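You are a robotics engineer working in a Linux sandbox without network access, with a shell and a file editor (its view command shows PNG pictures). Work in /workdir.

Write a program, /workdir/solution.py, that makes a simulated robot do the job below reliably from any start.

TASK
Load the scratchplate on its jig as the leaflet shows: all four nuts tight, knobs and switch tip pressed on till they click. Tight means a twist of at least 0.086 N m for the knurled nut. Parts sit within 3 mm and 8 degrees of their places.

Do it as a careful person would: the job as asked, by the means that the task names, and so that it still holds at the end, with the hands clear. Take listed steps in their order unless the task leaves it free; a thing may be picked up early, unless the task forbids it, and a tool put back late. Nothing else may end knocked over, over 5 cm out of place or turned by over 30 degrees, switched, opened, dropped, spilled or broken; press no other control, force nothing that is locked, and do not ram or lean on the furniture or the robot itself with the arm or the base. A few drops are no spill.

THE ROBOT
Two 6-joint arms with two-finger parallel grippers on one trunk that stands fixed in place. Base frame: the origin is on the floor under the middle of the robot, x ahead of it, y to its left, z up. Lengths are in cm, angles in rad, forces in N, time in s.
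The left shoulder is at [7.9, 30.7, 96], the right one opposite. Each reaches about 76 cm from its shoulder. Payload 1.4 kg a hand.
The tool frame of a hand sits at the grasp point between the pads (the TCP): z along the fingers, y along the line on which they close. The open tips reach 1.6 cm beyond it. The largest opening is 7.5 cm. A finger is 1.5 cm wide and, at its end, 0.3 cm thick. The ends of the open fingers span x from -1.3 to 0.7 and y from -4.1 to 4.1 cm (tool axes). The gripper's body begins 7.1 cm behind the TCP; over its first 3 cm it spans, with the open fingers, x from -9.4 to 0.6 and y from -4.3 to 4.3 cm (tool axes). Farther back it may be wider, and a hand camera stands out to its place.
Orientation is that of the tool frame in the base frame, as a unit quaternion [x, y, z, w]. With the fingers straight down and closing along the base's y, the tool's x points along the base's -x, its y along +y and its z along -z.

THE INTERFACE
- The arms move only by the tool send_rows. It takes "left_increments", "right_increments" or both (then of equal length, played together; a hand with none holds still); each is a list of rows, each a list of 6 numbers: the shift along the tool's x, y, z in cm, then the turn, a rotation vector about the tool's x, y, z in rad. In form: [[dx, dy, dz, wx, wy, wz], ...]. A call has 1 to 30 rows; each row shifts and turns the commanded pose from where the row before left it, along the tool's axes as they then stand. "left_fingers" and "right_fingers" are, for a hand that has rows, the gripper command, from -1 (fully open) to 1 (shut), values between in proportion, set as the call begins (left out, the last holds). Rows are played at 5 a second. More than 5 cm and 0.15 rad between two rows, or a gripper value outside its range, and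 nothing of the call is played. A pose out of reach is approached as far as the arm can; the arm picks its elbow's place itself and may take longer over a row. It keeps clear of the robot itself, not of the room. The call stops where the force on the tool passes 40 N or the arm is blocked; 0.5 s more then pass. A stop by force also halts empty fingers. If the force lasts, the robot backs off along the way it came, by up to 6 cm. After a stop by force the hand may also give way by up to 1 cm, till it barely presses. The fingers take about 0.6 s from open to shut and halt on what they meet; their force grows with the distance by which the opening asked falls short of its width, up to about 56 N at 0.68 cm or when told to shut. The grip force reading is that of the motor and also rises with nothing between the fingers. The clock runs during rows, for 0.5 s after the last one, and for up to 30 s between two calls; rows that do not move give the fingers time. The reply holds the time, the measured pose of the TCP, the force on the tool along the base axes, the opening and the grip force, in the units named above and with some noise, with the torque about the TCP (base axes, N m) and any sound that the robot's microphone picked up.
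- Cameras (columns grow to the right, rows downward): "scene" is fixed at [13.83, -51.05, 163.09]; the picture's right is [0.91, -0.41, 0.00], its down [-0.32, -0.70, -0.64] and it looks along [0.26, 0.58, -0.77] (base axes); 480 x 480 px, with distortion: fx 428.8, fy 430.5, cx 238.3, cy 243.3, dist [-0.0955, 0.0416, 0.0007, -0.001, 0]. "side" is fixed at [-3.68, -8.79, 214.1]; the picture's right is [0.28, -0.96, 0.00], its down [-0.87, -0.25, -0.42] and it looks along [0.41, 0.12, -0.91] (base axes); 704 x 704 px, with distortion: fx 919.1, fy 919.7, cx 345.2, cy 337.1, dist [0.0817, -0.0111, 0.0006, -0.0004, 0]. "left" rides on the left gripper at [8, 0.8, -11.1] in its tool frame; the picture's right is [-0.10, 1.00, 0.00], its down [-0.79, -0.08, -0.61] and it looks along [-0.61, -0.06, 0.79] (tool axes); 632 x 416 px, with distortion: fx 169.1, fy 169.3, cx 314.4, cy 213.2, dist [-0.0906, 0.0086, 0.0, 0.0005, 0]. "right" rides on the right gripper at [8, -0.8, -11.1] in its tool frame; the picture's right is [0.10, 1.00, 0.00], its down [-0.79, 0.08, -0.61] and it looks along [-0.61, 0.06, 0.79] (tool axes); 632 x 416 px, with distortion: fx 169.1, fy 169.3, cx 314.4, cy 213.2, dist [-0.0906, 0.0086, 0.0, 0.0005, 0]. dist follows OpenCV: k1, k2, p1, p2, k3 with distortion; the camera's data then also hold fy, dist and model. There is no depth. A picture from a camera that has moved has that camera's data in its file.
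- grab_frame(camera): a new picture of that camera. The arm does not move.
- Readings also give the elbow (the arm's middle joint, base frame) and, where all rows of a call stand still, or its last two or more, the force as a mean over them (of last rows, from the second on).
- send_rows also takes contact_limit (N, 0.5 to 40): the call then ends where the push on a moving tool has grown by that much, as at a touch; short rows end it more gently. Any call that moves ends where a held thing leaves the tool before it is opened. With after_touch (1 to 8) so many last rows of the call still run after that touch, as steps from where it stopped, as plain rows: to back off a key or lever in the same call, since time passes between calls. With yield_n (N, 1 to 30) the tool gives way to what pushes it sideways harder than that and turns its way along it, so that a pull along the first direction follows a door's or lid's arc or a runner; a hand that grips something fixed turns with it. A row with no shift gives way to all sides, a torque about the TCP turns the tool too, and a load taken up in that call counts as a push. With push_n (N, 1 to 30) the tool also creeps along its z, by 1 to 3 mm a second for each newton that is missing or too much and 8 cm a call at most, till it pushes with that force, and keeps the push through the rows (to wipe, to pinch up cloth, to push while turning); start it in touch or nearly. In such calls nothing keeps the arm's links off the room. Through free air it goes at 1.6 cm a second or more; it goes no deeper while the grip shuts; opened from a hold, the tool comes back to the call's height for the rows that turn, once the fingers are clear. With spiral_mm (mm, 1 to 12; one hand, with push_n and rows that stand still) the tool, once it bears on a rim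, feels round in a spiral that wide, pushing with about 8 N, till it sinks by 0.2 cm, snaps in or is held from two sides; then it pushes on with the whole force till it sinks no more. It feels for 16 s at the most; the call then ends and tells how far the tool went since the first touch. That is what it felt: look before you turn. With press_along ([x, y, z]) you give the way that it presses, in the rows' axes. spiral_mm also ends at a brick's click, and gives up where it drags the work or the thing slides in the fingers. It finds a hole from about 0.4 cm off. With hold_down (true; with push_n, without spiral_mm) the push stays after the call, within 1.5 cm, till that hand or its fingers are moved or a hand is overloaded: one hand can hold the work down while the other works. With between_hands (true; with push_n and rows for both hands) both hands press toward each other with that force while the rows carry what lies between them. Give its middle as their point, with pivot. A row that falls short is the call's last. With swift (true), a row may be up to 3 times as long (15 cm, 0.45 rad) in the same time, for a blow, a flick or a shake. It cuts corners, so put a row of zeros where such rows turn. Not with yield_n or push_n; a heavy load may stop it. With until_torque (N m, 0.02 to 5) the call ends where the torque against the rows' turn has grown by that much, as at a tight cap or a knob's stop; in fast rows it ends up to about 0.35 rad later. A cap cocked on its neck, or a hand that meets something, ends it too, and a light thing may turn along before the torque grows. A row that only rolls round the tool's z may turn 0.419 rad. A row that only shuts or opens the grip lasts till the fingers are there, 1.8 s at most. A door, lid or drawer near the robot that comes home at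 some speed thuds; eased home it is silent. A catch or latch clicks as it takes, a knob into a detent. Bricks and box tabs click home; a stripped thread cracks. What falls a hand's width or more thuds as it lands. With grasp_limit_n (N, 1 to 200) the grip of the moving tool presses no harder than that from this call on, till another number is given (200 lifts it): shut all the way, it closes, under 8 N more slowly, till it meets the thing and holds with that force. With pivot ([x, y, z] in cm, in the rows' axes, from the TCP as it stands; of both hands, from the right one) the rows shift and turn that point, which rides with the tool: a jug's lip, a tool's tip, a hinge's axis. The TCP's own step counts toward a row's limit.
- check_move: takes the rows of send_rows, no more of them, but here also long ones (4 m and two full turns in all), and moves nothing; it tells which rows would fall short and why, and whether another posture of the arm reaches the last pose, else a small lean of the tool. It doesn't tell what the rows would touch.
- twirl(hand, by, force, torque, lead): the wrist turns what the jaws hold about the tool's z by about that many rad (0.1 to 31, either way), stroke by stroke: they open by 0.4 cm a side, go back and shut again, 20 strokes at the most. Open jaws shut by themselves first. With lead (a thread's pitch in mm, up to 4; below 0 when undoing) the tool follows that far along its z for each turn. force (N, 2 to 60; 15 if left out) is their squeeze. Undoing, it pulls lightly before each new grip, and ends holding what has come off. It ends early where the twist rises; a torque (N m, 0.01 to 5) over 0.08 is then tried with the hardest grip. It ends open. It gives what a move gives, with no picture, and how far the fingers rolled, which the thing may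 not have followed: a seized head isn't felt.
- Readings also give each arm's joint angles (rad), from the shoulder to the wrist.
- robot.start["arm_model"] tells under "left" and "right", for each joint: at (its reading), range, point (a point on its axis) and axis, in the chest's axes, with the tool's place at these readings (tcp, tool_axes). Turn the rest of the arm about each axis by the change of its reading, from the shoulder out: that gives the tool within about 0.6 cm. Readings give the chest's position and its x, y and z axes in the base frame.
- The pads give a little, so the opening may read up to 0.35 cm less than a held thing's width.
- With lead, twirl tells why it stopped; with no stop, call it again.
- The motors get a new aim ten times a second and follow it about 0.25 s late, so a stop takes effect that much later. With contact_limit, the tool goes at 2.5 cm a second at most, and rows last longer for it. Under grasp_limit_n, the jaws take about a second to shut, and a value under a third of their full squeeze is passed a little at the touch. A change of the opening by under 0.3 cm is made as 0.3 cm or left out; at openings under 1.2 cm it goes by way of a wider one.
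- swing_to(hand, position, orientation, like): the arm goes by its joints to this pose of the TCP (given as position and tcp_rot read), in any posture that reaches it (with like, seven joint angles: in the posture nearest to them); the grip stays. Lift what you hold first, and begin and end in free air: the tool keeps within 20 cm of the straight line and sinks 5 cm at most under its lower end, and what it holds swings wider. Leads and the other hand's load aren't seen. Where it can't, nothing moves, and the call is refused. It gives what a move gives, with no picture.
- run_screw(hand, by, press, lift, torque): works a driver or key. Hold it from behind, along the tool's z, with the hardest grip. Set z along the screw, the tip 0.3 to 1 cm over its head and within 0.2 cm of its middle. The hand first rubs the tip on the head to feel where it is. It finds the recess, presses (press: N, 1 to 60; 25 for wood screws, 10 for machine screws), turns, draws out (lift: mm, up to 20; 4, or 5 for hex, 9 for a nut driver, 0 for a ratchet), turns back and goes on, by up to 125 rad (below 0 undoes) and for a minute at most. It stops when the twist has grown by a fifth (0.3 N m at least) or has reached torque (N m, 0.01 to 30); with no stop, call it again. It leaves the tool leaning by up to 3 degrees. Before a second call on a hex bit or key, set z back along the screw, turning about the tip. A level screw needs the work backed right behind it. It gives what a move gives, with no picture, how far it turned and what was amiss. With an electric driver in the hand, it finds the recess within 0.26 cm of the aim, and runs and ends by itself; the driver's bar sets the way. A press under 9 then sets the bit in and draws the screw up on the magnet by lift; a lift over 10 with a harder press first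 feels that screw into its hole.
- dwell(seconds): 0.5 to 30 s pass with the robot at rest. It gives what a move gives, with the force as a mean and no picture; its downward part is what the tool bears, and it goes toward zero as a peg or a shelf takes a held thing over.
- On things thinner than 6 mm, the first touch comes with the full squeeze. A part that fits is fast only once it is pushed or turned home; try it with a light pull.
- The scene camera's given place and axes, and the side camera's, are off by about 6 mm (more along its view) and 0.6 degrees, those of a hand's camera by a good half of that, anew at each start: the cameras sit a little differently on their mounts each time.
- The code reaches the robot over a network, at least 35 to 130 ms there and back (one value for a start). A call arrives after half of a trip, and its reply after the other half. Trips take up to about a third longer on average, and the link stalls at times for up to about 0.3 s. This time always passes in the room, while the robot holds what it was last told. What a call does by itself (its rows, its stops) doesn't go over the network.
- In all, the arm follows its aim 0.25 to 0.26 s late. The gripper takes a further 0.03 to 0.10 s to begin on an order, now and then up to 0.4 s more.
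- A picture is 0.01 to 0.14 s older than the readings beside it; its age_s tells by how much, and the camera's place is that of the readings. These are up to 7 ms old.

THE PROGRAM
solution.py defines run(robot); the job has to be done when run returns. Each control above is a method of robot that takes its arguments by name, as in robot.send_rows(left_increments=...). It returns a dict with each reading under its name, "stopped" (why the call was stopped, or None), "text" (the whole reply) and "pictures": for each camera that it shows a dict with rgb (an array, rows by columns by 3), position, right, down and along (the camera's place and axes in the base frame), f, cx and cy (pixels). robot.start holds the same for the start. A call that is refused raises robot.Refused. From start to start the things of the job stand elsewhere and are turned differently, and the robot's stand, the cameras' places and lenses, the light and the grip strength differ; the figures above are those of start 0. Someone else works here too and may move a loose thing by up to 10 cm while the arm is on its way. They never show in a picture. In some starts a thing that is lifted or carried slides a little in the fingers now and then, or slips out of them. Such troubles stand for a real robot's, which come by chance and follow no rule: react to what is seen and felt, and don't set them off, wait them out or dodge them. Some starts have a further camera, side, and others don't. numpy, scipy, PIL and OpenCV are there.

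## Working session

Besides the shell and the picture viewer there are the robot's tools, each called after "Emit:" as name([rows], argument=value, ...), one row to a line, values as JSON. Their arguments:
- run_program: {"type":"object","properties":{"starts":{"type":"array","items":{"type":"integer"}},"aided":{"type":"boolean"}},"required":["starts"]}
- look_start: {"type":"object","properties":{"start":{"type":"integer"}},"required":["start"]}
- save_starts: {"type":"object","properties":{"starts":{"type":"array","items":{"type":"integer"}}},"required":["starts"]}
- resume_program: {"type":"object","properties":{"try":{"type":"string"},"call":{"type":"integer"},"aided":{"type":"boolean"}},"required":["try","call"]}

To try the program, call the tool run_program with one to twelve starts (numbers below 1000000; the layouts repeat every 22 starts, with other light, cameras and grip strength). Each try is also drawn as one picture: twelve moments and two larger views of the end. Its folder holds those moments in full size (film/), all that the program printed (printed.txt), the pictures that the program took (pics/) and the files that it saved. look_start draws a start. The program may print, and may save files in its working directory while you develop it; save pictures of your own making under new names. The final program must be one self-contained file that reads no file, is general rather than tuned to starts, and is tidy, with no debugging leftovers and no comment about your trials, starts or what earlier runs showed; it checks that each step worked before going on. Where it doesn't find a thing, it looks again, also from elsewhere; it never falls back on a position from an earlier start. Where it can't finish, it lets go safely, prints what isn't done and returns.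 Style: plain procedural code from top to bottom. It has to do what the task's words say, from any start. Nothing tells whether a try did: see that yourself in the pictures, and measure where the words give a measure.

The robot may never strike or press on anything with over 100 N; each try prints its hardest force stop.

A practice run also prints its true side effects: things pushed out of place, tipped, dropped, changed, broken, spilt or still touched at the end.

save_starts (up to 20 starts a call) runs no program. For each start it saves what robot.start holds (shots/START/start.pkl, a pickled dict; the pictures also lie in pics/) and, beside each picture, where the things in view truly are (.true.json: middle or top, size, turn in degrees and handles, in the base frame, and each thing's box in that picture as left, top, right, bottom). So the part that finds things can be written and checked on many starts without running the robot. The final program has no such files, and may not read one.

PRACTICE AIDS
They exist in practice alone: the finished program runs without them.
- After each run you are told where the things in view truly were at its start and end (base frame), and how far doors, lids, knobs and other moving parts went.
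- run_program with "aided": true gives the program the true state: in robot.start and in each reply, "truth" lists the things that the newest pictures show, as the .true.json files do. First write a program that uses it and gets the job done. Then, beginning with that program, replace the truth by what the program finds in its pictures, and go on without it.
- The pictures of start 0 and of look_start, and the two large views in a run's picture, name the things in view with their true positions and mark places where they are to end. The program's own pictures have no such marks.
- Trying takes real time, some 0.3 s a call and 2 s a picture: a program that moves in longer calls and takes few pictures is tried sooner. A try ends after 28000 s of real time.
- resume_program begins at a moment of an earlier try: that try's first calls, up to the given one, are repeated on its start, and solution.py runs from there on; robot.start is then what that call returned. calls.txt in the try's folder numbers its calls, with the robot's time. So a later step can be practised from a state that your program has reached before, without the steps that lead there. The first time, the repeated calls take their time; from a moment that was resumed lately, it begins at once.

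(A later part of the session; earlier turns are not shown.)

```bash
cd /workdir && sed -n 1,122p src/d_plan.py; cat src/e_hands.py
```

```text
# ---------------------------------------------------------------- the room

POSTS = [(6.8, 10.4), (7.0, -5.6), (-6.2, 10.4)]
POST_TOP = 3.6
MAP_CELL = 0.1
MAP_X, MAP_Y = np.arange(-45, 30, MAP_CELL), np.arange(-70, 40, MAP_CELL)
MARGINS = (0.1, 0.25, 0.5)
BEAM = np.array([[-6, -39, 84], [16, 39, 89]])


def cells(points):
    return (np.clip((points[..., 0] - MAP_X[0]) / MAP_CELL + 0.5, 0, len(MAP_X) - 1).astype(int),
            np.clip((points[..., 1] - MAP_Y[0]) / MAP_CELL + 0.5, 0, len(MAP_Y) - 1).astype(int))


def round_kernel(radius):
    return cv2.getStructuringElement(cv2.MORPH_ELLIPSE, (2 * int(round(radius / MAP_CELL)) + 1,) * 2)


def paint(parts):
    """A map of the heights of the jig and of some parts."""
    blocks = [(JIG_TOP, JIG_OUTLINE)] + [(POST_TOP, disc(1.2, post)) for post in POSTS]
    for part in parts:
        for solid in bodies(part["kind"]):
            points = apply(part["pose"], corners(solid))
            blocks.append((points[:, 2].max(), points[:, :2]))
    heights = np.zeros((len(MAP_X), len(MAP_Y)), np.float32)
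    for height, outline in sorted(blocks, key=lambda block: block[0]):
        spots = np.round((outline - [MAP_X[0], MAP_Y[0]])[:, ::-1] / MAP_CELL * 16).astype(np.int32)
        cv2.fillConvexPoly(heights, cv2.convexHull(spots), float(height), shift=4)
    return heights


def support(point):
    """The height of the level top under a point."""
    return float(paint([part for part in state["parts"] if part["kind"] in ("plate", "strip")])[cells(np.asarray(point))])


def map_room(views):
    """Find the bare bench top, the wall at its side, and what else stands on it."""
    layers = [colour_layer([view], "green", 0.0, MAP_X[::4], MAP_Y[::4]) for view in views]
    green = cv2.resize(np.sort(layers, 0)[-2], (len(MAP_Y), len(MAP_X))) > 0.45
    near = (MAP_X > -22) & (MAP_X < 5)
    state["wall"] = MAP_Y[green[near].mean(0) > 0.4].max(initial=14.0) + 0.3
    front = MAP_X[green[:, (MAP_Y > -40) & (MAP_Y < 14)].mean(1) > 0.5].min(initial=-10.0)
    known = cv2.dilate(paint(state["parts"]), round_kernel(1.5)) + cv2.dilate(paint([]), round_kernel(4.0)) > 0
    other = (~green & ~known & (MAP_X > front + 1.5)[:, None] & (MAP_Y < state["wall"] - 1.5)).astype(np.uint8)
    thin, bulky = (cv2.morphologyEx(other, cv2.MORPH_OPEN, round_kernel(radius)) for radius in (0.4, 1.5))
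    state["stand"] = paint([part for part in state["parts"] if part["kind"] == "plate"]) > paint([])
    state["ground"] = np.minimum(2.5 * MAP_CELL * cv2.distanceTransform(bulky, cv2.DIST_L2, 3)
                                 + np.float32(0.7) * thin, 14)
    state["ground"][:, MAP_Y > state["wall"]] = 99
    loose = [part for part in state["parts"] if part["kind"] not in ("plate", "strip")]
    state["bare"] = green | (cv2.dilate(paint(loose) - paint([]), round_kernel(1.0)) > 0) & (state["ground"] == 0)


def height_maps(but=None):
    """Heights of everything but one part, widened by each of the margins."""
    heights = np.maximum(state["ground"], paint([part for part in state["parts"] if part is not but]))
    return [cv2.dilate(heights, round_kernel(margin)) for margin in MARGINS]


def finger_probes(levels, spacing):
    rows = []
    for z in levels:
        back, thick = (np.interp(-z, (-1.6, 1.16, 4.84, 7), values)
                       for values in ((-0.5, -2.9, -6.3, -7.5), (0.28, 0.76, 2.3, 2.6)))
        rows += [(0.63, 0, z), (0.63, thick / 2, z), (back, 0, z)]
        rows += [(0.63 + share * (back - 0.63), thick + share * (0.28 - thick), z)
                 for share in np.linspace(0, 1, int((0.63 - back) / spacing) + 2)]
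    return np.array(rows)


TIP_PROBES = finger_probes((1.6, 1.3, 1.0, 0.6, 0.2, -0.3, -0.8, -1.4), 0.3)
ROOT_PROBES = finger_probes(np.arange(-2.0, -7.0, -0.8), 0.9)
BODY_PROBES = np.array([(x, y, z) for x in np.linspace(0.7, -9.4, 7) for y in np.linspace(-4.6, 4.6, 7) for z in (-7, -10.2)]
                       + [(x, y, z) for x, z in ((3, -10.5), (5, -10.8), (7, -11.2), (9.0, -10.3), (10.5, -12.2)) for y in (-2.1, 0, 2.1)])


def clearance(poses, opening, maps, extra=np.zeros((0, 3))):
    """How many of the margins the hand, and extra points in its frame, keep at each pose."""
    def clear(points, layers, gap):
        spots = np.einsum("kij,nj->kni", poses[:, :3, :3], points) + poses[:, None, :3, 3]
        index = cells(spots)
        return sum((spots[..., 2] > layer[index] + gap).all(1).astype(int) for layer in layers)

    tips, roots = (np.vstack([on_finger(probes, side, opening) for side in (1, -1)]) for probes in (TIP_PROBES, ROOT_PROBES))
    return (clear(np.vstack([tips, extra]), maps, 0.02) * clear(roots, maps[2:], 0.2)
            * clear(BODY_PROBES, maps[2:], 0.4))


def arm_room(hand, poses):
    """The arm's slack at bench poses; negative also where it would meet the wall or the robot."""
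    reads = read_pose(hand, poses)
    azimuth, _, _, _, _, _ = np.moveaxis(joints := inverse(hand, reads)[0], -1, 0)
    link = shift(apply(reads, WRIST)) @ turn(2, azimuth) @ turn(1, joints[:, 1:4].sum(1) - np.pi)
    balls = [(apply(link, point), radius) for point, radius in (((0, 0, 0), 3.8), ((4.5, 0, 0), 4.0), ((0, 0, 7.4), 4.5))]
    balls += [(apply(reads, (8, 0, -11.1)), 2.6)] + [(apply(reads, (x, y, -8.5)), 2.0) for x in (0, -8.5) for y in (-4, 4)]
    room, bench = slack(hand, reads), inv(state["bench"] @ to_pose(state[hand]["errors"][:6]))
    for middle, radius in balls:
        to_beam = np.linalg.norm(middle - np.clip(middle, *BEAM), axis=1) - radius - 1.0
        to_wall = state["wall"] - apply(bench, middle)[:, 1] - radius
        room = np.minimum(room, 0.15 * np.minimum(to_beam, to_wall + 0.5))
    return room


def raised(pose, by):
    return shift(0, 0, by) @ pose


def merit(hand, poses, opening, maps):
    """How good tool poses are to come down to; minus infinity where they are not possible."""
    scores = np.full(len(poses), -np.inf)
    room = arm_room(hand, poses)
    good = np.flatnonzero(room > 0.08)
    if len(good):
        room = np.minimum(room[good], arm_room(hand, raised(poses[good], 6)) + 0.05)
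        margins = clearance(poses[good], opening, maps) * (room > 0.08)
        scores[good] = np.array([-np.inf, -2.0, -0.7, 0.0])[margins] + 5 * (np.minimum(room, 0.4) - 0.4)
    return scores


# ------------------------------------------------------------------ survey

BENCH_REGION = (-27.5, 16, -52, 20)
LOOKOUTS = {"left": [(-8, 6), (-19, 9), (-19, -6), (-19, -22), (-19, -38), (-6, -32), (-4, -14)],
            "right": [(-14, -20), (-6, -22), (-6, -38), (-20, -40), (-20, -26)]}


def lookout(hand, spot, height=13.0):
    """A pose within reach that has the hand's camera as nearly as may be over a spot."""
    heading = outward(hand, spot)
    back, lean = (grid.ravel() for grid in np.meshgrid(np.arange(0, 40, 2.0), (-0.3, -0.15, 0, 0.15, 0.3), indexing="ij"))
    poses = hand_pose((0, 0, height), heading, lean)
    way = np.array(spot) - np.outer(back, [np.cos(heading), np.sin(heading)]) - apply(poses, (8, 0, -11))[:, :2]
    poses = shift(*way.T) @ poses
    return poses[np.argmax(arm_room(hand, poses) > 0.1)]


def vantage(hand, point, bearing):
    """A free pose from which the hand's camera sees a point closely and slantwise from a bearing, or None."""
    heading, lean, slant, distance = (grid.ravel() for grid in np.meshgrid(
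        np.arange(24) * np.pi / 12, np.arange(-0.3, 1.0, 0.15), (0.6, 0.75, 0.9), (13.0, 15.0, 17.0, 20.0, 23.0), indexing="ij"))
    way = np.stack([np.cos(bearing) * np.cos(slant), np.sin(bearing) * np.cos(slant), np.sin(slant)], -1)
    cameras = hand_pose((0, 0, 0), heading, lean) @ state[hand]["mount"]
    cameras[:, :3, 3] = point + way * distance[:, None]
    poses, (right, down, along) = cameras @ inv(state[hand]["mount"]), apply(inv(cameras), point).T
    framed = (abs(right) < 1.45 * along) & (down > -0.95 * along) & (down < 0.25 * abs(right) - 0.12 * along)
    maps = height_maps()
    scores = merit(hand, raised(poses, -0.7), FULL_OPENING, maps) - 0.25 * distance - 2 * slant
    scores[~framed | (clearance(raised(poses, -0.8), FULL_OPENING, maps) < 3)] = -np.inf
    return poses[np.argmax(scores)] if np.isfinite(scores.max()) else None


def take_turn(hand):
    """Get the other arm out of the way. The right one is calibrated when it is first needed."""
    park("right" if hand == "left" else "left")
    if hand == "right" and not state[hand]["practised"]:
        state[hand]["practised"] = True
        look_round(hand, LOOKOUTS[hand][:2])
        practise(hand)


def look_round(hand, spots, height=13.0):
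    """Views from over some spots."""
    take_turn(hand)
    views = []
    for spot in spots:
        travel(hand, lookout(hand, spot, height), FULL_OPENING, settled=False)
        views.append(look(hand))
    return views


def practise(hand):
    """Views of the jig in varied postures, which teach the arm its errors."""
    views = []
    for corner, heading, opening in (((-2, -4, 8), -0.5, 5.0), ((2, 4, 8), 0.4, 3.5), ((-12, -8, 9), 0.7, 7.5),
                                     ((-14, 2, 9), -0.9, 6.0), ((-16, -14, 9), 1.3, 7.5)):
        pose = easiest(hand, corner, heading)
        if arm_room(hand, pose[None])[0] > 0.1:
            travel(hand, pose, opening, settled=False)
            views.append(look(hand))
    return views


def of_kind(kind, placed=None):
    return [part for part in state["parts"] if part["kind"] == kind and placed in (None, part["placed"])]


def add_missing(views, least, region=BENCH_REGION):
    """Add the parts that the views show and that are not known yet; True if none is missing then."""
    for kind, count in COUNTS.items():
        missing = count - len(of_kind(kind))
        if missing:
            state["parts"] += [part for score, part in identify(views, kind, state["parts"], region)[:missing] if score > least]
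    return all(len(of_kind(kind)) == count for kind, count in COUNTS.items())


def survey():
    """Find the jig, calibrate the left arm on it, and find the parts and the room round them."""
    park("right")
    find_jig()
    look("left")
    views = look_round("left", LOOKOUTS["left"]) + practise("left")
    if not add_missing(views, 1.25):
        views += look_round("left", [(2, 10), (4, -16), (-14, 14)], 10.0) + look_round("right", LOOKOUTS["right"])
        add_missing(views, 0.9)
    map_room(views)


def seek(part):
    """Look for a part that is not where it was thought to be: near there first, then all over the bench."""
    state["parts"] = [one for one in state["parts"] if one is not part]
    x, y = part["pose"][:2, 3]
    views = []
    for hand, spots, least in (("left", [(x - 6, min(y, 9)), (x - 12, y - 8)], 1.4), ("left", LOOKOUTS["left"], 1.2),
                               ("right", LOOKOUTS["right"], 1.0)):
        views += look_round(hand, spots)
        for score, found in identify(views, part["kind"], state["parts"], BENCH_REGION)[:1]:
            if score > least:
                part.update(found, views=[])
                state["parts"].append(part)
                return
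    raise Trouble("the %s was not found" % part["kind"])


def inspect_tip(tip):
    """Find from two sides how the switch tip lies or stands, and which of its ends is the open one."""
    for _ in range(4):
        middle, axis = apply(tip["pose"], (0, 0, 0.78)), tip["pose"][:3, 2]
        along = np.arctan2(axis[1], axis[0]) if abs(axis[2]) < 0.8 else outward("left", middle) + 0.75 * np.pi
        views, ends = [], []
        for hand, quarters in (("left", (0, 2)), ("right", (0, 2)), ("left", (1, 3)), ("right", (1, 3))):
            for quarter in quarters if hand == "left" or not ends or quarters[0] else ():
                pose = vantage(hand, middle, along + quarter * np.pi / 2) if len(views) < 2 else None
                if pose is not None and quarter not in ends:
                    take_turn(hand)
                    travel(hand, pose, FULL_OPENING, settled=False)
                    views.append(look(hand))
                    ends.append(quarter)
        tip["pose"], miss = fit_tip(views, tip["pose"]) if len(views) > 1 else (tip["pose"], np.inf)
        axis = tip["pose"][:3, 2]
        rays = [view["pose"][:3, 3] - middle for view in views]
        end_on = [end_darkness(view, tip["pose"]) for view, ray in zip(views, rays) if abs(ray @ axis) > 0.48 * norm(ray)]
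        note("tip", ends, miss, apply(tip["pose"], (0, 0, 0.78)), axis, end_on)
        if miss < 0.3 and end_on:
            if sum(end * (darkness - 0.7 + 0.4 * abs(axis[2])) for darkness, end in end_on) > 0:
                tip["pose"] = tip["pose"] @ shift(0, 0, 1.56) @ turn(0, np.pi)
            tip["views"] = views
            return
        if miss > 0.6:
            seek(tip)
    raise Trouble("the switch tip could not be made out")


# ---------------------------------------------------------- pick and place

SQUEEZE = {"cap": 20, "pickup": 30, "plate": 40, "nut": 30, "switch": 30}


def height_of(part):
    return points_of(part["kind"], part["pose"])[:, 2].max()


def surroundings(part):
    """The solids that may hide a part."""
    near = [one for one in state["parts"] if norm(one["pose"][:2, 3] - part["pose"][:2, 3]) < 16]
    return solids(near, part) + [JIG_BODY["planes"]]


def level_frame(tool, point):
    """Level axes at a point, with y along the line on which the fingers close."""
    return flat(point[0], point[1], np.arctan2(tool[1, 1], tool[0, 1]) - np.pi / 2, point[2])


def refit_held(hand, view, spread, pose=None):
    """Refine where the held part sits in the hand; returns how well its edges fit."""
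    part = state[hand]["held"]
    pose = part["pose"] if pose is None else pose
    frame = level_frame(view["tool"], apply(view["tool"], (0, 0, 1)))
    part["pose"], fit = fit_pose([view], SHAPES[part["kind"]], pose, np.array(spread), surroundings(part), frame)
    part["grip"] = inv(view["tool"]) @ part["pose"]
    return fit


def find_again(part, view):
    """Correct a loose part's pose by a close view; False if the part has to be planned for anew."""
    kind, before = part["kind"], part["pose"]
    if kind == "tip":
        part["pose"], miss = fit_tip(part["views"] + [view] * 3, before)
        note("  tip", miss, to_six(inv(before) @ part["pose"]))
        if miss > 0.35 or part["pose"][:3, 2] @ before[:3, 2] < 0.9:
            part.update(pose=before, views=[])
        return bool(part["views"])
    found, edges, colours = pin_down([view], kind, before, 0.7, surroundings(part))
    note("  fit", edges, colours, to_six(inv(before) @ found), view["agree"])
    if edges + colours < 0.6:
        seek(part)
        return False
    part["pose"] = found
    return norm(found[:3, 3] - before[:3, 3]) < 0.5


def pick(part, plan):
    """Take a part as planned. False if it stood elsewhere or was missed; its pose is then found anew."""
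    hand, kind = plan["hand"], part["kind"]
    take_turn(hand)
    tool = part["pose"] @ plan["approach"]
    above = height_of(part) + 0.9 - corner_of(tool)[2]
    travel(hand, raised(tool, above), plan["opening"])
    note("pick", kind, hand, hand_angles(tool))
    if not find_again(part, look(hand)):
        return False
    found = part["pose"]
    tool = found @ plan["approach"]
    move(hand, raised(tool, above - 0.3), tool, step=0.7, shake=6)
    blocked = lag(hand)[2] < -0.3
    width = 0.0 if blocked else fingers(hand, 0, SQUEEZE.get(kind, 45))
    note("  lag", lag(hand), "width", width, plan["width"], reading(hand, "finger_force"), tr(part))
    crosswise = kind == "switch" and upright(part) and min(width, plan["width"]) > 1.35 and (width > 1.59) != (plan["width"] > 1.6)
    if crosswise or not -0.45 < width - plan["width"] < 0.2:
        fingers(hand, plan["opening"])
        move(hand, raised(tool, above))
        part.update(pose=found @ turn(2, crosswise * np.pi / 2), views=[], misses=part.get("misses", 0) + 1)
        if part["misses"] % 2 == 0 and not crosswise:
            seek(part)
        return False
    state[hand]["held"] = part
    if kind == "nut" and 1.0 < found[2, 3] < 2.0:
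        state["parts"].append(dict(kind="peg", pose=shift(*found[:2, 3]), placed=True))
    part.update(grip=inv(where(hand)) @ found, planned=inv(plan["grip"]), width=width, placed=False, views=[], home=found)
    view = look(hand, steady=False)
    guess = view["tool"] @ inv(plan["grip"])
    if np.allclose(plan["grip"][:3, :3], plan["approach"][:3, :3]):
        guess = raised(guess, found[2, 3] - guess[2, 3])
        guess[:3, :3] = found[:3, :3]
        along = level_frame(view["tool"], found[:3, 3])[:3, 0]
        guess[:3, 3] += along * ((found[:3, 3] - guess[:3, 3]) @ along)
    part["grip"] = inv(view["tool"]) @ guess
    if kind != "tip":
        fit = refit_held(hand, view, (0.15, 0.04, 0.03, 0.005, 0.01, 0.04 * (kind not in ROUND)), guess)
        note("  held", fit, to_six(part["grip"] @ plan["grip"]), view["agree"])
    return True


def slid(hand, view):
    """Whether the held part has slid in the fingers. If so, its new place in them is found."""
    part = state[hand]["held"]
    if reading(hand, "gripper_width") < min(part["width"] - 0.4, 0.3):
        raise Dropped(hand)
    shape, others, frame = SHAPES[part["kind"]], surroundings(part), level_frame(view["tool"], apply(view["tool"], (0, 0, 1)))
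    if part["kind"] == "plate":
        before, (part["pose"], fit) = part["pose"], fit_plate([view], part["pose"], frame)
        part["grip"] = inv(view["tool"]) @ part["pose"]
        note("  plate slid?", fit, to_six(inv(before) @ part["pose"]), tr(part))
        return fit < 0.4 or norm(to_six(inv(before) @ part["pose"]) * [1, 1, 1, 5, 5, 5]) > 0.9
    x, z = (grid.ravel() for grid in np.meshgrid(np.linspace(-0.3, 0.3, 9), np.linspace(-0.3, 0.3, 9)))

    def search(forth, up, pitch, size):
        ways = shift(forth + size * x, 0, up + size * z) @ turn(1, pitch)
        return search_pose([view], shape, frame @ ways @ inv(frame) @ part["pose"], others)

    before = search(0, 0, 0, 0.25)[1]
    found, after = max((search(forth, up, pitch, 1) for forth in (-1.2, -0.6, 0, 0.6, 1.2) for up in (-1.2, -0.6, 0, 0.6)
                        for pitch in (-0.3, -0.15, 0, 0.15, 0.3)), key=lambda fit: fit[1])
    note("  slid?", before, after, to_six(inv(frame) @ found @ inv(part["pose"]) @ frame), part["pose"][:3, 3], tr(part))
    if after < before + 0.12:
        return False
    refit_held(hand, view, (0.2, 0.03, 0.2, 0.005, 0.08, 0.01), found)
    return True


def misfit(part, target):
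    """How far a part is from a target sideways, and how far it is turned."""
    off = to_six(inv(target) @ part["pose"])
    return norm(off[:2]), abs(off[5]) * (part["kind"] not in ROUND)


def align(hand, target, within=0.07):
    """Bring the held part to a pose in free air, by the picture."""
    part = state[hand]["held"]
    for _ in range(3):
        settle(hand, target @ inv(part["grip"]), within=0.06, tries=2)
        view = look(hand)
        note("  align", to_six(inv(target) @ part["pose"]), view["agree"])
        aside, turned = misfit(part, target)
        if aside < within and turned < 0.01:
            break
    return view


def descend(hand, pose, wiggle=0.04):
    """Go slowly down to a pose, circling a little on the way."""
    start = state[hand]["aim"]
    way = to_six(inv(start) @ pose)
    count = 3 + int(6 * norm(way[:3]))
    path = [shift(wiggle * np.cos(k), wiggle * np.sin(k)) @ start @ to_pose(way * k / count) for k in range(1, count)]
    return glide(hand, path + [pose])


def rub(hand, pose, pivot, goal, sizes, twist):
    """Press lightly and circle round a tool pose, following what gives way, till the fingers are down at a height."""
    angles = np.arange(1, 11) * np.pi / 5
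    for k, size in enumerate(sizes):
        circle = flat(pivot[0] + size * np.cos(angles), pivot[1] + size * np.sin(angles), twist * np.sin(angles + 2.4 * k))
        glide(hand, circle @ shift(-pivot[0], -pivot[1]) @ pose, 0.35)
        height = corner_of(where(hand))[2]
        note("    rub", size, height - goal, lag(hand)[:3])
        if height < goal:
            return True
        pose = raised(pose, height - corner_of(pose)[2])
    return False


def let_go(hand, gap=0.3):
    """Take the pressure off, open a little and go up clear of the part."""
    part = state[hand]["held"]
    move(hand, where(hand), shake=4)
    fingers(hand, part["width"] + 0.2 + 2 * gap)
    state[hand]["held"] = None
    here = state[hand]["aim"]
    move(hand, raised(here, height_of(part) + 0.9 - corner_of(here)[2]), step=0.8, rest=1)


def set_down(hand, pose):
    """Let the held part down at a pose on the bench."""
    part = state[hand]["held"]
    kind = part["kind"]
    travel(hand, raised(pose, 0.6) @ inv(part["grip"]))
    if slid(hand, look(hand)):
        descend(hand, raised(state[hand]["aim"], points_of(kind, pose)[:, 2].min() - points_of(kind, part["pose"])[:, 2].min() - 0.15))
    else:
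        descend(hand, raised(pose, -0.1) @ inv(part["grip"]))
    carry(hand, where(hand))
    let_go(hand)
    middle = points_of(kind, part["pose"]).mean(0)
    if pose[2, 2] > 0.8:
        pose = flat(0, 0, yaw_of(pose), 1.2 * (kind == "plate"))
    part["pose"] = shift(*(middle - points_of(kind, pose).mean(0))[:2]) @ pose


def put_aside(hand):
    """Put the held part down to take it anew: the plate on its stand, the others on a bare place."""
    part = state[hand]["held"]
    kind, maps = part["kind"], height_maps(part)
    level = grounded(kind, shift(*-part["home"][:2, 3]) @ part["home"])
    poses = np.array([part["home"]] if kind == "plate" else [flat(*spot, yaw) @ level for yaw in np.arange(12) * np.pi / 6
                                                             for spot in free_spots(kind, maps, HANDY)])
    tools = poses @ inv(part["planned"])
    angles = np.array([hand_angles(tool)[0] - outward(hand, tool[:3, 3]) for tool in tools])
    scores = merit(hand, tools, part["width"] + 0.8, maps) - 0.04 * np.linalg.norm(poses[:, :2, 3] - HANDY, axis=1)
    set_down(hand, poses[np.argmax(scores - 0.3 * abs(wrap(angles)))])


def back_off():
    """After an arm was blocked, lift it a little."""
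    for hand in SIDE:
        if not state[hand]["parked"]:
            play(hand, [shift(0, 0, up) @ state[hand]["command"] for up in (1.0, 2.0, 3.0, 3.0)])
            state[hand]["aim"] = where(hand)


def bring(part, target, put):
    """Take a part to its place, where put(hand, target) fits it, and cope with what goes wrong on the way."""
    for _ in range(16):
        try:
            for hand in SIDE:
                if state[hand]["held"]:
                    put_aside(hand)
            if not any(one is part for one in state["parts"]):
                seek(part)
            if part["kind"] == "tip" and not part["views"]:
                inspect_tip(part)
            plan = plan_move(part, target) if upright(part) else plan_righting(part)
            note("plan", part["kind"], plan["hand"], plan["final"], plan["merit"])
            if not pick(part, plan):
                continue
            if not plan["final"]:
                set_down(plan["hand"], plan["target"])
            elif put(plan["hand"], plan["target"]):
                part["placed"] = True
                return
        except Dropped as dropped:
            hand = dropped.args[0]
            carry(hand, where(hand))
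            note("DROPPED", part["kind"], part["pose"][:3, 3], tr(part))
            state[hand]["held"] = None
            state["parts"] = [one for one in state["parts"] if one is not part]
        except Blocked as blocked:
            note("BLOCKED", blocked)
            back_off()
    raise Trouble("the %s could not be put in its place" % part["kind"])
```

```bash
cd /workdir && cat src/f_job.py src/g_fasten.py src/h_run.py dev/hooks.py dev/mock.py dev/mock_extra.py
```

```text
# ------------------------------------------------------------- loose fits

# For each kind: the height of its underside when seated and when it first meets what takes it,
# and how far to turn it to and fro when it does not go in.
SEATS = {"pickup": (2.2, 2.6, 0.02), "cap": (2.42, 4.05, 0.025), "switch": (1.03, 2.6, 0.05), "pot": (2.1, 2.6, 0.13),
         "jack": (1.4, 2.6, 0.05)}


def come_over(hand, hover):
    """Carry the held part to a pose just over its place; False if it has slid in the fingers."""
    travel(hand, raised(hover, 1.1) @ inv(state[hand]["held"]["grip"]))
    if slid(hand, look(hand)):
        return False
    align(hand, hover)
    return True


def lower(hand, target, rim, twist=0.0):
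    """Bring the held part past the rim at which it may catch, down to a target; False if it does not get there."""
    part = state[hand]["held"]
    drop = rim - target[2, 3]
    on_rim, hover = raised(target, drop), raised(target, drop + 0.2)
    if not come_over(hand, hover):
        return False
    for sizes in ((0.07, 0.14), (0.08, 0.15, 0.22, 0.15), (0.1, 0.2, 0.3, 0.37, 0.25, 0.15)):
        descend(hand, raised(on_rim, -min(drop + 0.12, 0.5)) @ inv(part["grip"]))
        view = look(hand, steady=False)
        note("  first", to_six(inv(target) @ part["pose"]), view["agree"], tr(part))
        if part["pose"][2, 3] > rim - 0.27:
            tool = on_rim @ inv(part["grip"])
            move(hand, raised(tool, 0.25), tool, step=0.3)
            if rub(hand, tool, target[:2, 3], corner_of(tool)[2] - 0.27, sizes, twist):
                carry(hand, where(hand))
                part["grip"] = inv(where(hand)) @ raised(target, part["pose"][2, 3] - target[2, 3])
            view = look(hand, steady=False)
            note("  rubbed", to_six(inv(target) @ part["pose"]), view["agree"], tr(part))
        if target[2, 3] + 0.12 < part["pose"][2, 3] <= rim - 0.27:
            descend(hand, raised(target, -0.15) @ inv(part["grip"]), 0.06)
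            view = look(hand, steady=False)
            note("  down", to_six(inv(target) @ part["pose"]), view["agree"], tr(part))
        if part["pose"][2, 3] < target[2, 3] + min(0.3, 0.45 * drop) and misfit(part, target)[0] < 0.35:
            return True
        move(hand, raised(hover, 0.2) @ inv(part["grip"]), step=0.4, rest=2)
        if slid(hand, look(hand)):
            return False
        align(hand, hover)
    return False


def sits(hand, part, target):
    """Whether a part that was let go is down in its place. If it is caught higher up, its pose is corrected."""
    view, shape, others = look(hand), SHAPES[part["kind"]], surroundings(part)
    size = abs(points_of(part["kind"], np.eye(4))).max(0)
    seated = search_pose([view], shape, nudges(target, 0.08, 5), others)[1]
    poses = [target @ shift(0, 0, lift) @ turn(axis, share * min(lift / size[1 - axis], 0.3))
             for lift in (0.2, 0.3, 0.45, 0.6, 0.9, 1.2, 1.6) for axis, share in ((0, 0), (0, -1), (0, 1), (1, -1), (1, 1))
             if lift < SEATS[part["kind"]][1] - target[2, 3] + 0.1]
    found, caught = max((search_pose([view], shape, nudges(pose, 0.08, 5), others) for pose in poses), key=lambda fit: fit[1])
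    note("  sits?", seated, caught, to_six(inv(target) @ found), tr(part))
    part["pose"] = target if caught < seated + 0.08 else found
    return caught < seated + 0.08


def insert(hand, target):
    """Lower the held part into its pocket, or a cap over its pickup, and let go."""
    part = state[hand]["held"]
    if not lower(hand, target, *SEATS[part["kind"]][1:]):
        return False
    let_go(hand)
    return sits(hand, part, target)


def easiest_part(kind, target):
    """The loose part of a kind that is easiest to bring to a target. If none is known, it is looked for."""
    def ease(part):
        try:
            return plan_move(part, target)["merit"]
        except Trouble:
            return -np.inf

    loose = of_kind(kind, False) or [dict(kind=kind, pose=shift(*HANDY), placed=False)]
    return max(loose, key=ease) if len(loose) > 1 else loose[0]


def load(kind, place, height, put):
    """Put a part of a kind in one of its places."""
    target = flat(*place, 0, height)
    bring(easiest_part(kind, target), target, put)


# --------------------------------------------------------------- the plate

PLATE_TOP = 3.85
CAP_TOP = 4.24
HOLE_MIDDLES = np.c_[STUDS + SLOTS, np.zeros(7)]


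def thread_plate(hand, target):
    """Lower the held plate over the shafts till the fingertips are just over the caps; False if it has slid too far."""
    plate = state[hand]["held"]
    travel(hand, raised(target, 3.1) @ inv(plate["grip"]))
    for _ in range(14):
        view = look(hand)
        plate["pose"], fit = fit_plate([view], plate["pose"], level_frame(view["tool"], apply(view["tool"], (0, 0, 1))))
        plate["grip"] = inv(view["tool"]) @ plate["pose"]
        level = target @ inv(plate["grip"])
        last = np.clip(CAP_TOP + 0.08 - apply(level, PAD)[:, 2].min() + target[2, 3], 4.55, 5.3)
        holes = apply(plate["pose"], HOLE_MIDDLES[:3])
        aside, highest = np.linalg.norm((holes - HOLE_MIDDLES[:3])[:, :2], axis=1).max(), holes[:, 2].max()
        note("  plate", fit, to_six(inv(target) @ plate["pose"]), aside, last, view["agree"], tr(plate))
        if fit < 0.42 or merit(hand, raised(level, last - target[2, 3] + 0.5)[None], plate["width"], height_maps(plate))[0] < -9:
            return False
        if highest < min(last + 0.25, 5.45) and aside < 0.3:
            return True
        if highest < 5.55 and aside < 0.3:
            descend(hand, raised(level, last - target[2, 3]), 0.02)
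        elif highest > 6.0 and aside < 0.1 and plate["pose"][2, 2] > 0.9995:
            descend(hand, raised(level, 5.3 - target[2, 3]), 0.02)
        else:
            settle(hand, raised(state[hand]["aim"], max(0, 6.15 - plate["pose"][2, 3])), raised(level, 6.15 - target[2, 3]),
                   step=0.5, within=0.06, tries=2)
    return False


def fingertips_on(hand, point):
    """The most upright pose in which the open fingers stand on the plate to both sides of a point."""
    leans = np.arange(0.1, 0.95, 0.05)
    poses = hand_pose(point, 0.0, leans)
    return poses[np.argmax(merit(hand, raised(poses, 0.1), 5.3, height_maps(of_kind("plate")[0])) - leans)]


def lay_plate(hand, over):
    """Put the plate on, and work it down over the bushings and the caps with the fingertips."""
    plate, target = state[hand]["held"], raised(over, POST_TOP - over[2, 3])
    if not thread_plate(hand, target):
        return False
    let_go(hand)
    plate["pose"] = raised(target, 0.35)
    state["ground"] = np.maximum(state["ground"], np.float32(1.3) * state["stand"])
    spots = np.array([(-2.2, 2.0, 0), (-2.2, -3.6, 0), (2.5, 2.0, 0)])
    for attempt in range(8):
        travel(hand, fingertips_on(hand, (-4.0, 0, 7.2)), 5.3)
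        plate["pose"], fit = fit_plate([look(hand)], plate["pose"], plate["pose"])
        rises = apply(plate["pose"], HOLE_MIDDLES)[:, 2] - target[2, 3]
        note("  laid", fit, to_six(inv(target) @ plate["pose"]), rises.max(), tr(plate))
        if fit > 0.45 and rises.max() < 0.22 and misfit(plate, target)[0] < 0.25:
            plate["pose"] = target
            return True
        spot = spots[np.argsort(-apply(plate["pose"], spots)[:, 2])[attempt // 2 % 3]]
        touch = apply(plate["pose"] if fit > 0.45 else raised(target, 0.5), spot + [0, 0, 0.25])
        tool = fingertips_on(hand, [*spot[:2], touch[2]])
        on_plate = shift(*(touch - spot)[:2]) @ tool
        travel(hand, raised(on_plate, 0.5))
        glide(hand, [raised(on_plate, 0.2), on_plate, on_plate, on_plate, tool, tool], [0, 0, 0.3, 0.4, 0.4, 0.4], 0.5)
        rub(hand, tool, spot, PLATE_TOP + 0.08, ((0.06, 0.12), (0.1, 0.17, 0.24, 0.12))[attempt % 2], 0.012)
        move(hand, raised(tool, 0.7), step=0.4)
    raise Trouble("the plate does not go down")


# ---------------------------------------------------- nuts, knobs and tip

BUSHING_TOPS = (4.32, 4.32, 4.32, 4.45)
SHAFT_TOPS = (5.96, 5.72, 5.72, 4.75)
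PITCH = 0.075
NUT_TWIST = 0.15
NUT_OPENING = 2.4


def stud_at(target):
    return int(np.argmin([norm(target[:2, 3] - stud) for stud in STUDS]))


def free_arc(hand, stud, tool, maps):
    """The first and last heading of the widest clockwise arc round a stud that a tool pose about the origin can follow."""
    headings = outward(hand, stud) + np.arange(1.8, -1.81, -0.1)
    poses = flat(*stud, headings) @ tool
    elbows = inverse(hand, read_pose(hand, poses))[0][:, 2]
    free = (arm_room(hand, poses) > 0.1) & (elbows > 0.72) & (clearance(raised(poses, 0.15), NUT_OPENING + 0.3, maps) > 0)
    runs = [run for run in np.split(np.arange(len(free)), np.flatnonzero(np.diff(free)) + 1) if free[run[0]]]
    run = max(runs, key=len, default=[18])
    spare = max(0, len(run) - 25) // 2
    return headings[run[spare]], headings[run[-1 - spare]]


def nut_arc(hand, stud):
    """A tool pose about the origin for turning a nut, as upright as the reach allows, and the ends of its arc."""
    maps, options = height_maps(), []
    for lean in np.arange(0.1, 0.8, 0.05):
        tool = pad_pose(lean, PLATE_TOP + 0.02, PLATE_TOP + 0.4)
        first, last = free_arc(hand, stud, tool, maps)
        options.append((np.log(first - last + 0.01) - 2.5 * lean, tool, first, last))
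    _, tool, first, last = max(options, key=lambda option: option[0])
    if first - last < 0.3:
        raise Trouble("a nut is out of reach")
    return tool, first, last


def swing(hand, stud, tool, heading, step, wait, shake=0, **options):
    """Turn the hand round a stud to a heading, by step a row and after some rows of waiting; returns how far it got."""
    arm = state[hand]
    start = heading + wrap(hand_angles(arm["aim"])[0] - heading)
    headings = np.r_[[start] * wait, np.linspace(start, heading, int(abs(heading - start) / step) + 2)[1:]]
    poses = flat(*stud, headings) @ tool
    reads = list(commands(hand, poses))
    if step < 0.15:
        reads = fine_steps(hand, arm["command"], reads)
    arm["aim"] = poses[-1]
    play(hand, reads + (shaken(hand, reads[-1], shake, 0.6) if shake else []), swift=step > 0.15, **options)
    return abs(wrap(hand_angles(arm["aim"])[0] - start))


def has_nut(hand):
    return abs(reading(hand, "gripper_width") - 1.48) < 0.2


def run_down(hand, stud, tool, first, last, height):
    """Run a nut nearly down from a height, in quick strokes with a light grip; False if the fingers keep missing it."""
    misses = 0
    while height > PLATE_TOP + 0.05 and misses < 3:
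        level = raised(tool, max(0.08, height - PLATE_TOP - 0.2))
        angle = swing(hand, stud, level, last, 0.3, 1, opening=1.25, grasp_limit_n=200)
        misses = 0 if has_nut(hand) else misses + 1
        height -= has_nut(hand) * angle * PITCH / (2 * np.pi)
        ended = lag(hand)[:3], reading(hand, "gripper_width"), reading(hand, "finger_force"), reading(hand, "wrist_torque")[2]
        swing(hand, stud, level, first, 0.3, 1, 3, opening=NUT_OPENING)
        note("    run", height, *ended, lag(hand)[:3])
        learn(hand, 0.4)
    return misses < 3


def tighten(hand, stud, tool, first, last):
    """Turn a nut on with a hard grip, till twice in a row the twist passes what is asked for."""
    firm = misses = 0
    for _ in range(24):
        angle = swing(hand, stud, tool, max(last, first - 1.6), 0.14, 4, opening=0, grasp_limit_n=50, until_torque=NUT_TWIST)
        resists = "torque" in (state["reply"]["stopped"] or "") or reading(hand, "wrist_torque")[2] > NUT_TWIST + 0.15
        firm, misses = ((firm + 1) * resists, 0) if has_nut(hand) else (firm, misses + 1)
        note("    tighten", angle, resists, reading(hand, "gripper_width"), reading(hand, "wrist_torque")[2], lag(hand)[:3])
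        if firm == 2 or misses == 4:
            break
        swing(hand, stud, raised(tool, 0.04), first, 0.28, 3, 4, opening=NUT_OPENING, grasp_limit_n=200)
    fingers(hand, NUT_OPENING, rows=4)
    return firm == 2


def nut_height(hand, nut, stud):
    """How high on its stud the nut is seen, and how well its edges fit there."""
    view = look(hand)
    pose, fit = max((search_pose([view], SHAPES["nut"], nudges(shift(*stud, z), 0.05, 3), surroundings(nut))
                     for z in np.arange(PLATE_TOP - 0.1, 4.6, 0.05)), key=lambda found: found[1])
    note("  nut at", pose[2, 3], fit, view["agree"], tr(nut))
    return pose[2, 3], fit


def screw_on(hand, target):
    """Set the held nut on its bushing, start it, run it down and tighten it."""
    nut, index = state[hand]["held"], stud_at(target)
    stud, top = STUDS[index], BUSHING_TOPS[index]
    tool = inv(nut["grip"])
    tool = turn(2, -hand_angles(tool)[0]) @ shift(0, 0, top) @ tool
    first, last = free_arc(hand, stud, tool, height_maps(nut))
    if first > last:
        target = flat(*stud, yaw_of(turn(2, first) @ tool @ nut["grip"]), top)
    if not lower(hand, target, SHAFT_TOPS[index]):
        return False
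    if first > last:
        swing(hand, stud, raised(tool, -0.15), last, 0.12, 0)
    let_go(hand)
    nut["pose"] = target
    tool, first, last = nut_arc(hand, stud)
    note("  arc", hand_angles(tool), first, last)
    height = top - 0.02
    for _ in range(3):
        start = flat(*stud, first) @ tool
        travel(hand, raised(start, 1.6), NUT_OPENING)
        nut_height(hand, nut, stud)
        settle(hand, raised(start, 0.3), within=0.08)
        tight = run_down(hand, stud, tool, first, last, height) and tighten(hand, stud, tool, first, last)
        move(hand, raised(state[hand]["aim"], 1.6), step=0.6, rest=2)
        height, fit = nut_height(hand, nut, stud)
        if tight:
            nut["pose"] = shift(*stud, PLATE_TOP)
            return True
        if fit < 0.2:
            break
    state["parts"] = [part for part in state["parts"] if part is not nut]
    return False


def press_on(hand, target):
    """Put the held knob or tip on its shaft and press, harder and harder, till it clicks."""
    part, state["heard"] = state[hand]["held"], []
    if not lower(hand, target, SHAFT_TOPS[stud_at(target)]):
        return False
    tool, rise = target @ inv(part["grip"]), give(hand, measured(hand))[1]
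    for force in range(5, 33, 3):
        clicked = any("snap" in sound or "click" in sound for sound in state["heard"])
        carry(hand, where(hand))
        if clicked or misfit(part, target)[0] > 0.5:
            break
        glide(hand, [tool] * 2, force * rise, 0.4)
        note("    press", force, lag(hand)[:3], reading(hand, "ft_force"))
    if not any("snap" in sound or "click" in sound for sound in state["heard"]):
        move(hand, where(hand), raised(where(hand), 2.0), step=0.5)
        return False
    let_go(hand)
    part["pose"] = raised(target, -0.1)
    look(hand)
    note("  pressed on", tr(part))
    return True


# ----------------------------------------------------------------- the job

# The leaflet's steps in their order: the kind of part, its place, its height there, and how it is fitted.
STEPS = ([("pickup", slot, SEATS["pickup"][0], insert) for slot in SLOTS]
         + [("cap", slot, SEATS["cap"][0], insert) for slot in SLOTS]
         + [(kind, STUDS[k], SEATS[kind][0], insert) for kind, k in (("pot", 1), ("pot", 2), ("jack", 3), ("switch", 0))]
         + [("plate", (0, 0), 4.7, lay_plate)]
         + [("nut", stud, top, screw_on) for stud, top in zip(STUDS, BUSHING_TOPS)]
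         + [("tip", STUDS[0], 5.35, press_on), ("knob", STUDS[1], 4.6, press_on), ("knob", STUDS[2], 4.6, press_on)])


def withdraw():
    """Put down what is still held, and take both arms away."""
    for hand in SIDE:
        for action in ([put_aside] if state[hand]["held"] else []) + [park]:
            try:
                action(hand)
            except (Trouble, state["robot"].Refused):
                if state[hand]["held"]:
                    fingers(hand, state[hand]["held"]["width"] + 1.0)
                    state[hand]["held"] = None
                back_off()


def run(robot):
    begin(robot)
    done = 0
    try:
        survey()
        for step in STEPS:
            load(*step)
            done += 1
            checkpoint(step[0])
        print("The scratchplate is loaded.")
    except (Trouble, robot.Refused) as trouble:
        print("Stopped because %s. Not done: %s." % (trouble, ", ".join(step[0] for step in STEPS[done:])))
    withdraw()


import pickle as _pk, time as _time
LIMIT=[2500,520];_LOG=open('views.pks','wb');cv2.setNumThreads(1);_OUT=open('out.txt','w');_T0=_time.time();_CALLS=[0]
np.set_printoptions(precision=3,suppress=True,linewidth=200)
def note(*w):
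    print(f"[{_CALLS[0]} {state['reply']['time_s']:.0f}s]",*[round(x,3) if isinstance(x,float) else x for x in w],file=_OUT,flush=True)
class _Spy:
    def __init__(s,r): s.r=r;s.start=r.start;s.Refused=r.Refused
    def __getattr__(s,n):
        f=getattr(s.r,n)
        def g(**k):
            x=f(**k);_CALLS[0]+=1
            if x.get('time_s',0)>LIMIT[0] or x.get('time_s',0)>state.get('ck_t',0)+LIMIT[1]: raise RuntimeError('dev time limit')
            if n!='grab_frame':
                L=[l for l in x['text'].split('\n') if not l.startswith(('time_s','left_','right_','chest','left joints','right joints','stops so far'))]
                if L and n!='check_move': note('  TEXT',n,' | '.join(L)[:600])
            if 'truth' in x and x['truth']: state['truth']=x['truth']
            return x
        return g
_look0=look
def look(*a,**k):
    v=_look0(*a,**k);v['call']=_CALLS[0];v['mount']=state[v['hand']]['mount'];v['bench']=state['bench'];v['truth']=state.get('truth')
    _pk.dump(dict({k:x for k,x in v.items() if k not in('soft','tones','grain','tints','solids')},parts=[dict(p,views=[]) for p in state['parts']],held=[p is state[v['hand']]['held'] for p in state['parts']]),_LOG);_LOG.flush();return v
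def save():
    for p in state['parts']: p['views']=[]
    _pk.dump({k:v for k,v in state.items() if k not in('robot',)},open('state.pkl','wb'))
    import resource;note('real',_time.time()-_T0,'cpu',_time.process_time(),'rss',resource.getrusage(0).ru_maxrss//1024)
def truth(name):
    return [inv(state['bench'])@flat(t['centre'][0],t['centre'][1],rad(t['yaw']),74) for t in state['robot'].start['truth'] if name in t['name']]
main=run
def run(robot):
    import traceback
    try: main(_Spy(robot))
    except Exception: print(traceback.format_exc()[-150:]);note(traceback.format_exc())
    save()
def tr(part):
    kind=part['kind'];T=[t for t in state.get('truth',[]) if {'pickup':'coil','pot':'potent','tip':'tip','switch':'toggle'}.get(kind,kind) in t['name']]
    if not T: return None
    n=[t['centre'] for t in state['robot'].start['truth'] if 'nut' in t['name']]
    B=state['bench']
    if abs(yaw_of(B))<0.1 and len(n)==4: B=shift(n[0][0]+20.7,max(c[1] for c in n)+19.4,74)
    t=min(T,key=lambda t:norm(apply(inv(B),t['centre'])[:2]-part['pose'][:2,3]))
    return 'T',apply(inv(B),t['centre'])[:2].round(2).tolist(),t['yaw'],t['tilt'],np.round(np.array(t['foot_top_z'])-74,2).tolist()
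def checkpoint(w=''):
    state['ck_t']=state['reply']['time_s']
    _pk.dump(dict({k:v for k,v in state.items() if k not in('robot','reply')},parts=[dict(p,views=[]) for p in state['parts']]),open('ck%d.pkl'%_CALLS[0],'wb'));note('CK',w)
def resume(robot,path,call):
    state.clear();state.update(_pk.load(open('/workdir/runs/'+path,'rb')));state.update(robot=robot,reply=robot.start,ck_t=robot.start['time_s']);_CALLS[0]=call
    for h in SIDE: state[h].setdefault('doubt',9.0);state[h].setdefault('practised',bool(state[h]['sights']))
    for p in state['parts']: p.setdefault('views',[])
# logic test without physics or pictures: python3 dev/mock.py dev/eN.py run [run...]
exec(open('/workdir/dev/off.py').read())
import time,traceback,copy
K={**pickle.load(open('dev/known0.pkl','rb')),**pickle.load(open('dev/known1.pkl','rb'))}
VERB=os.environ.get('V')
def note(*w):
    if VERB or str(w[0]).isupper(): print('   ',*[round(x,2) if isinstance(x,float) else x for x in w])
class Mock:
    class Refused(Exception): pass
    def __init__(s,start):
        s.start=start;s.r=dict(start);s.P={};s.n=0
        for h in SIDE:
            P=shift(start[h+'_position']);P[:3,:3]=Rotation.from_quat(start[h+'_tcp_rot']).as_matrix();s.P[h]=P
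    def send_rows(s,**k):
        s.n+=1;s.r=dict(s.r,stopped=None,text='')
        for h in SIDE:
            for row in k.get(h+'_increments',[]):
                f=3 if k.get('swift') else 1;assert norm(row[:3])<=5*f and (norm(row[3:])<=0.15*f or norm(row[3:5])<1e-6),row
                s.P[h]=s.P[h]@to_pose(row);s.r['time_s']+=0.2
            if h+'_fingers' in k:
                w=(1-k[h+'_fingers'])*3.75;s.r[h+'_gripper_width']=w if w>0.01 else state.get('mock_width',0)
            s.r[h+'_position']=s.P[h][:3,3].copy();s.r[h+'_tcp_rot']=Rotation.from_matrix(s.P[h][:3,:3]).as_quat()
        s.r['time_s']+=0.7;return s.r
    def dwell(s,seconds): return s.r
def look(hand,steady=True):
    t=where(hand);carry(hand,t);state['pics']=state.get('pics',0)+1;state[hand]['sights']=[0]*9
    return dict(tool=t,agree=0,fixed=True,hand=hand,pose=t@CAMERA_MOUNT[hand])
def pin_down(views,kind,pose,*a,**k): return pose,0.8,0.8
def fit_pose(views,shape,pose,*a,**k): return pose,0.9
def search_pose(views,shape,poses,*a,**k): return poses[len(poses)//2],0.9
def find_jig(): move('left',hand_pose((40,26,19),0,0.35));set_bench(BENCH)
def add_missing(*a,**k): state['parts']=copy.deepcopy(K[RUN]);return True
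_mr=map_room
def map_room(v): _mr([v for v in views(RUN) if v['hand']=='left'])
_pick=pick
def pick(part,plan): state['mock_width']=plan['width']-0.1;return _pick(part,plan)
exec(open(sys.argv[1]).read())
if os.path.exists('dev/mock_extra.py'): exec(open('dev/mock_extra.py').read())
for n in sys.argv[2:]:
    RUN='008_start'+n;BENCH=views(RUN)[0]['bench'];st=pickle.load(open('shots/%d/start.pkl'%(int(n)%22),'rb'));r=Mock(st);t=time.time()
    print('==',n,BENCH[:2,3].round())
    try: main(r)
    except Exception: print(traceback.format_exc()[-600:])
    print('   calls',r.n,'pics',state.get('pics'),'robot %.0fs cpu %.0fs'%(r.r['time_s'],time.time()-t))
def tr(p): return None
def checkpoint(w=''): print('  ',w,'%.0f'%state['reply']['time_s'],end='')
def fit_tip(v,p): return p,0.1
def end_darkness(v,p): return (0.0,1) if v['pose'][:3,3]@p[:3,2]>p[:3,3]@p[:3,2] else (1.2,-1)
_it=inspect_tip
def inspect_tip(t):
    if os.environ.get('FLIP') and not state.get('flipped'): state['flipped']=1;t['pose']=t['pose']@shift(0,0,1.56)@turn(0,np.pi)
    _it(t)
def fit_plate(v,p,piv):
    return (p if state['left']['held'] or state['right']['held'] or not state.setdefault('nrub',0) else shift(0,0,3.6)),0.7
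_rub=rub
def rub(*a): state['nrub']=1;return _rub(*a)
_sw=swing
def swing(hand,*a,**k):
    state['mock_width']=1.5;x=_sw(hand,*a,**k)
    if 'until_torque' in k: state['reply']['stopped']='torque'
    return x
_gl=glide
def glide(hand,poses,depths=0.0,shake=0.8):
    x=_gl(hand,poses,0.0*np.array(depths),shake)
    if np.max(depths)>1: state['heard'].append('snap')
    return x
def add_missing(*a,**k):
    state['parts']=copy.deepcopy(K[RUN])
    for p in state['parts']:
        p['views']=[]
        if p['kind']=='nut': p['pose'][2,3]=1.32
        if p['kind']=='tip': p['pose'][2,3]=0.42
    return True
if 'main' not in globals(): main=run
```

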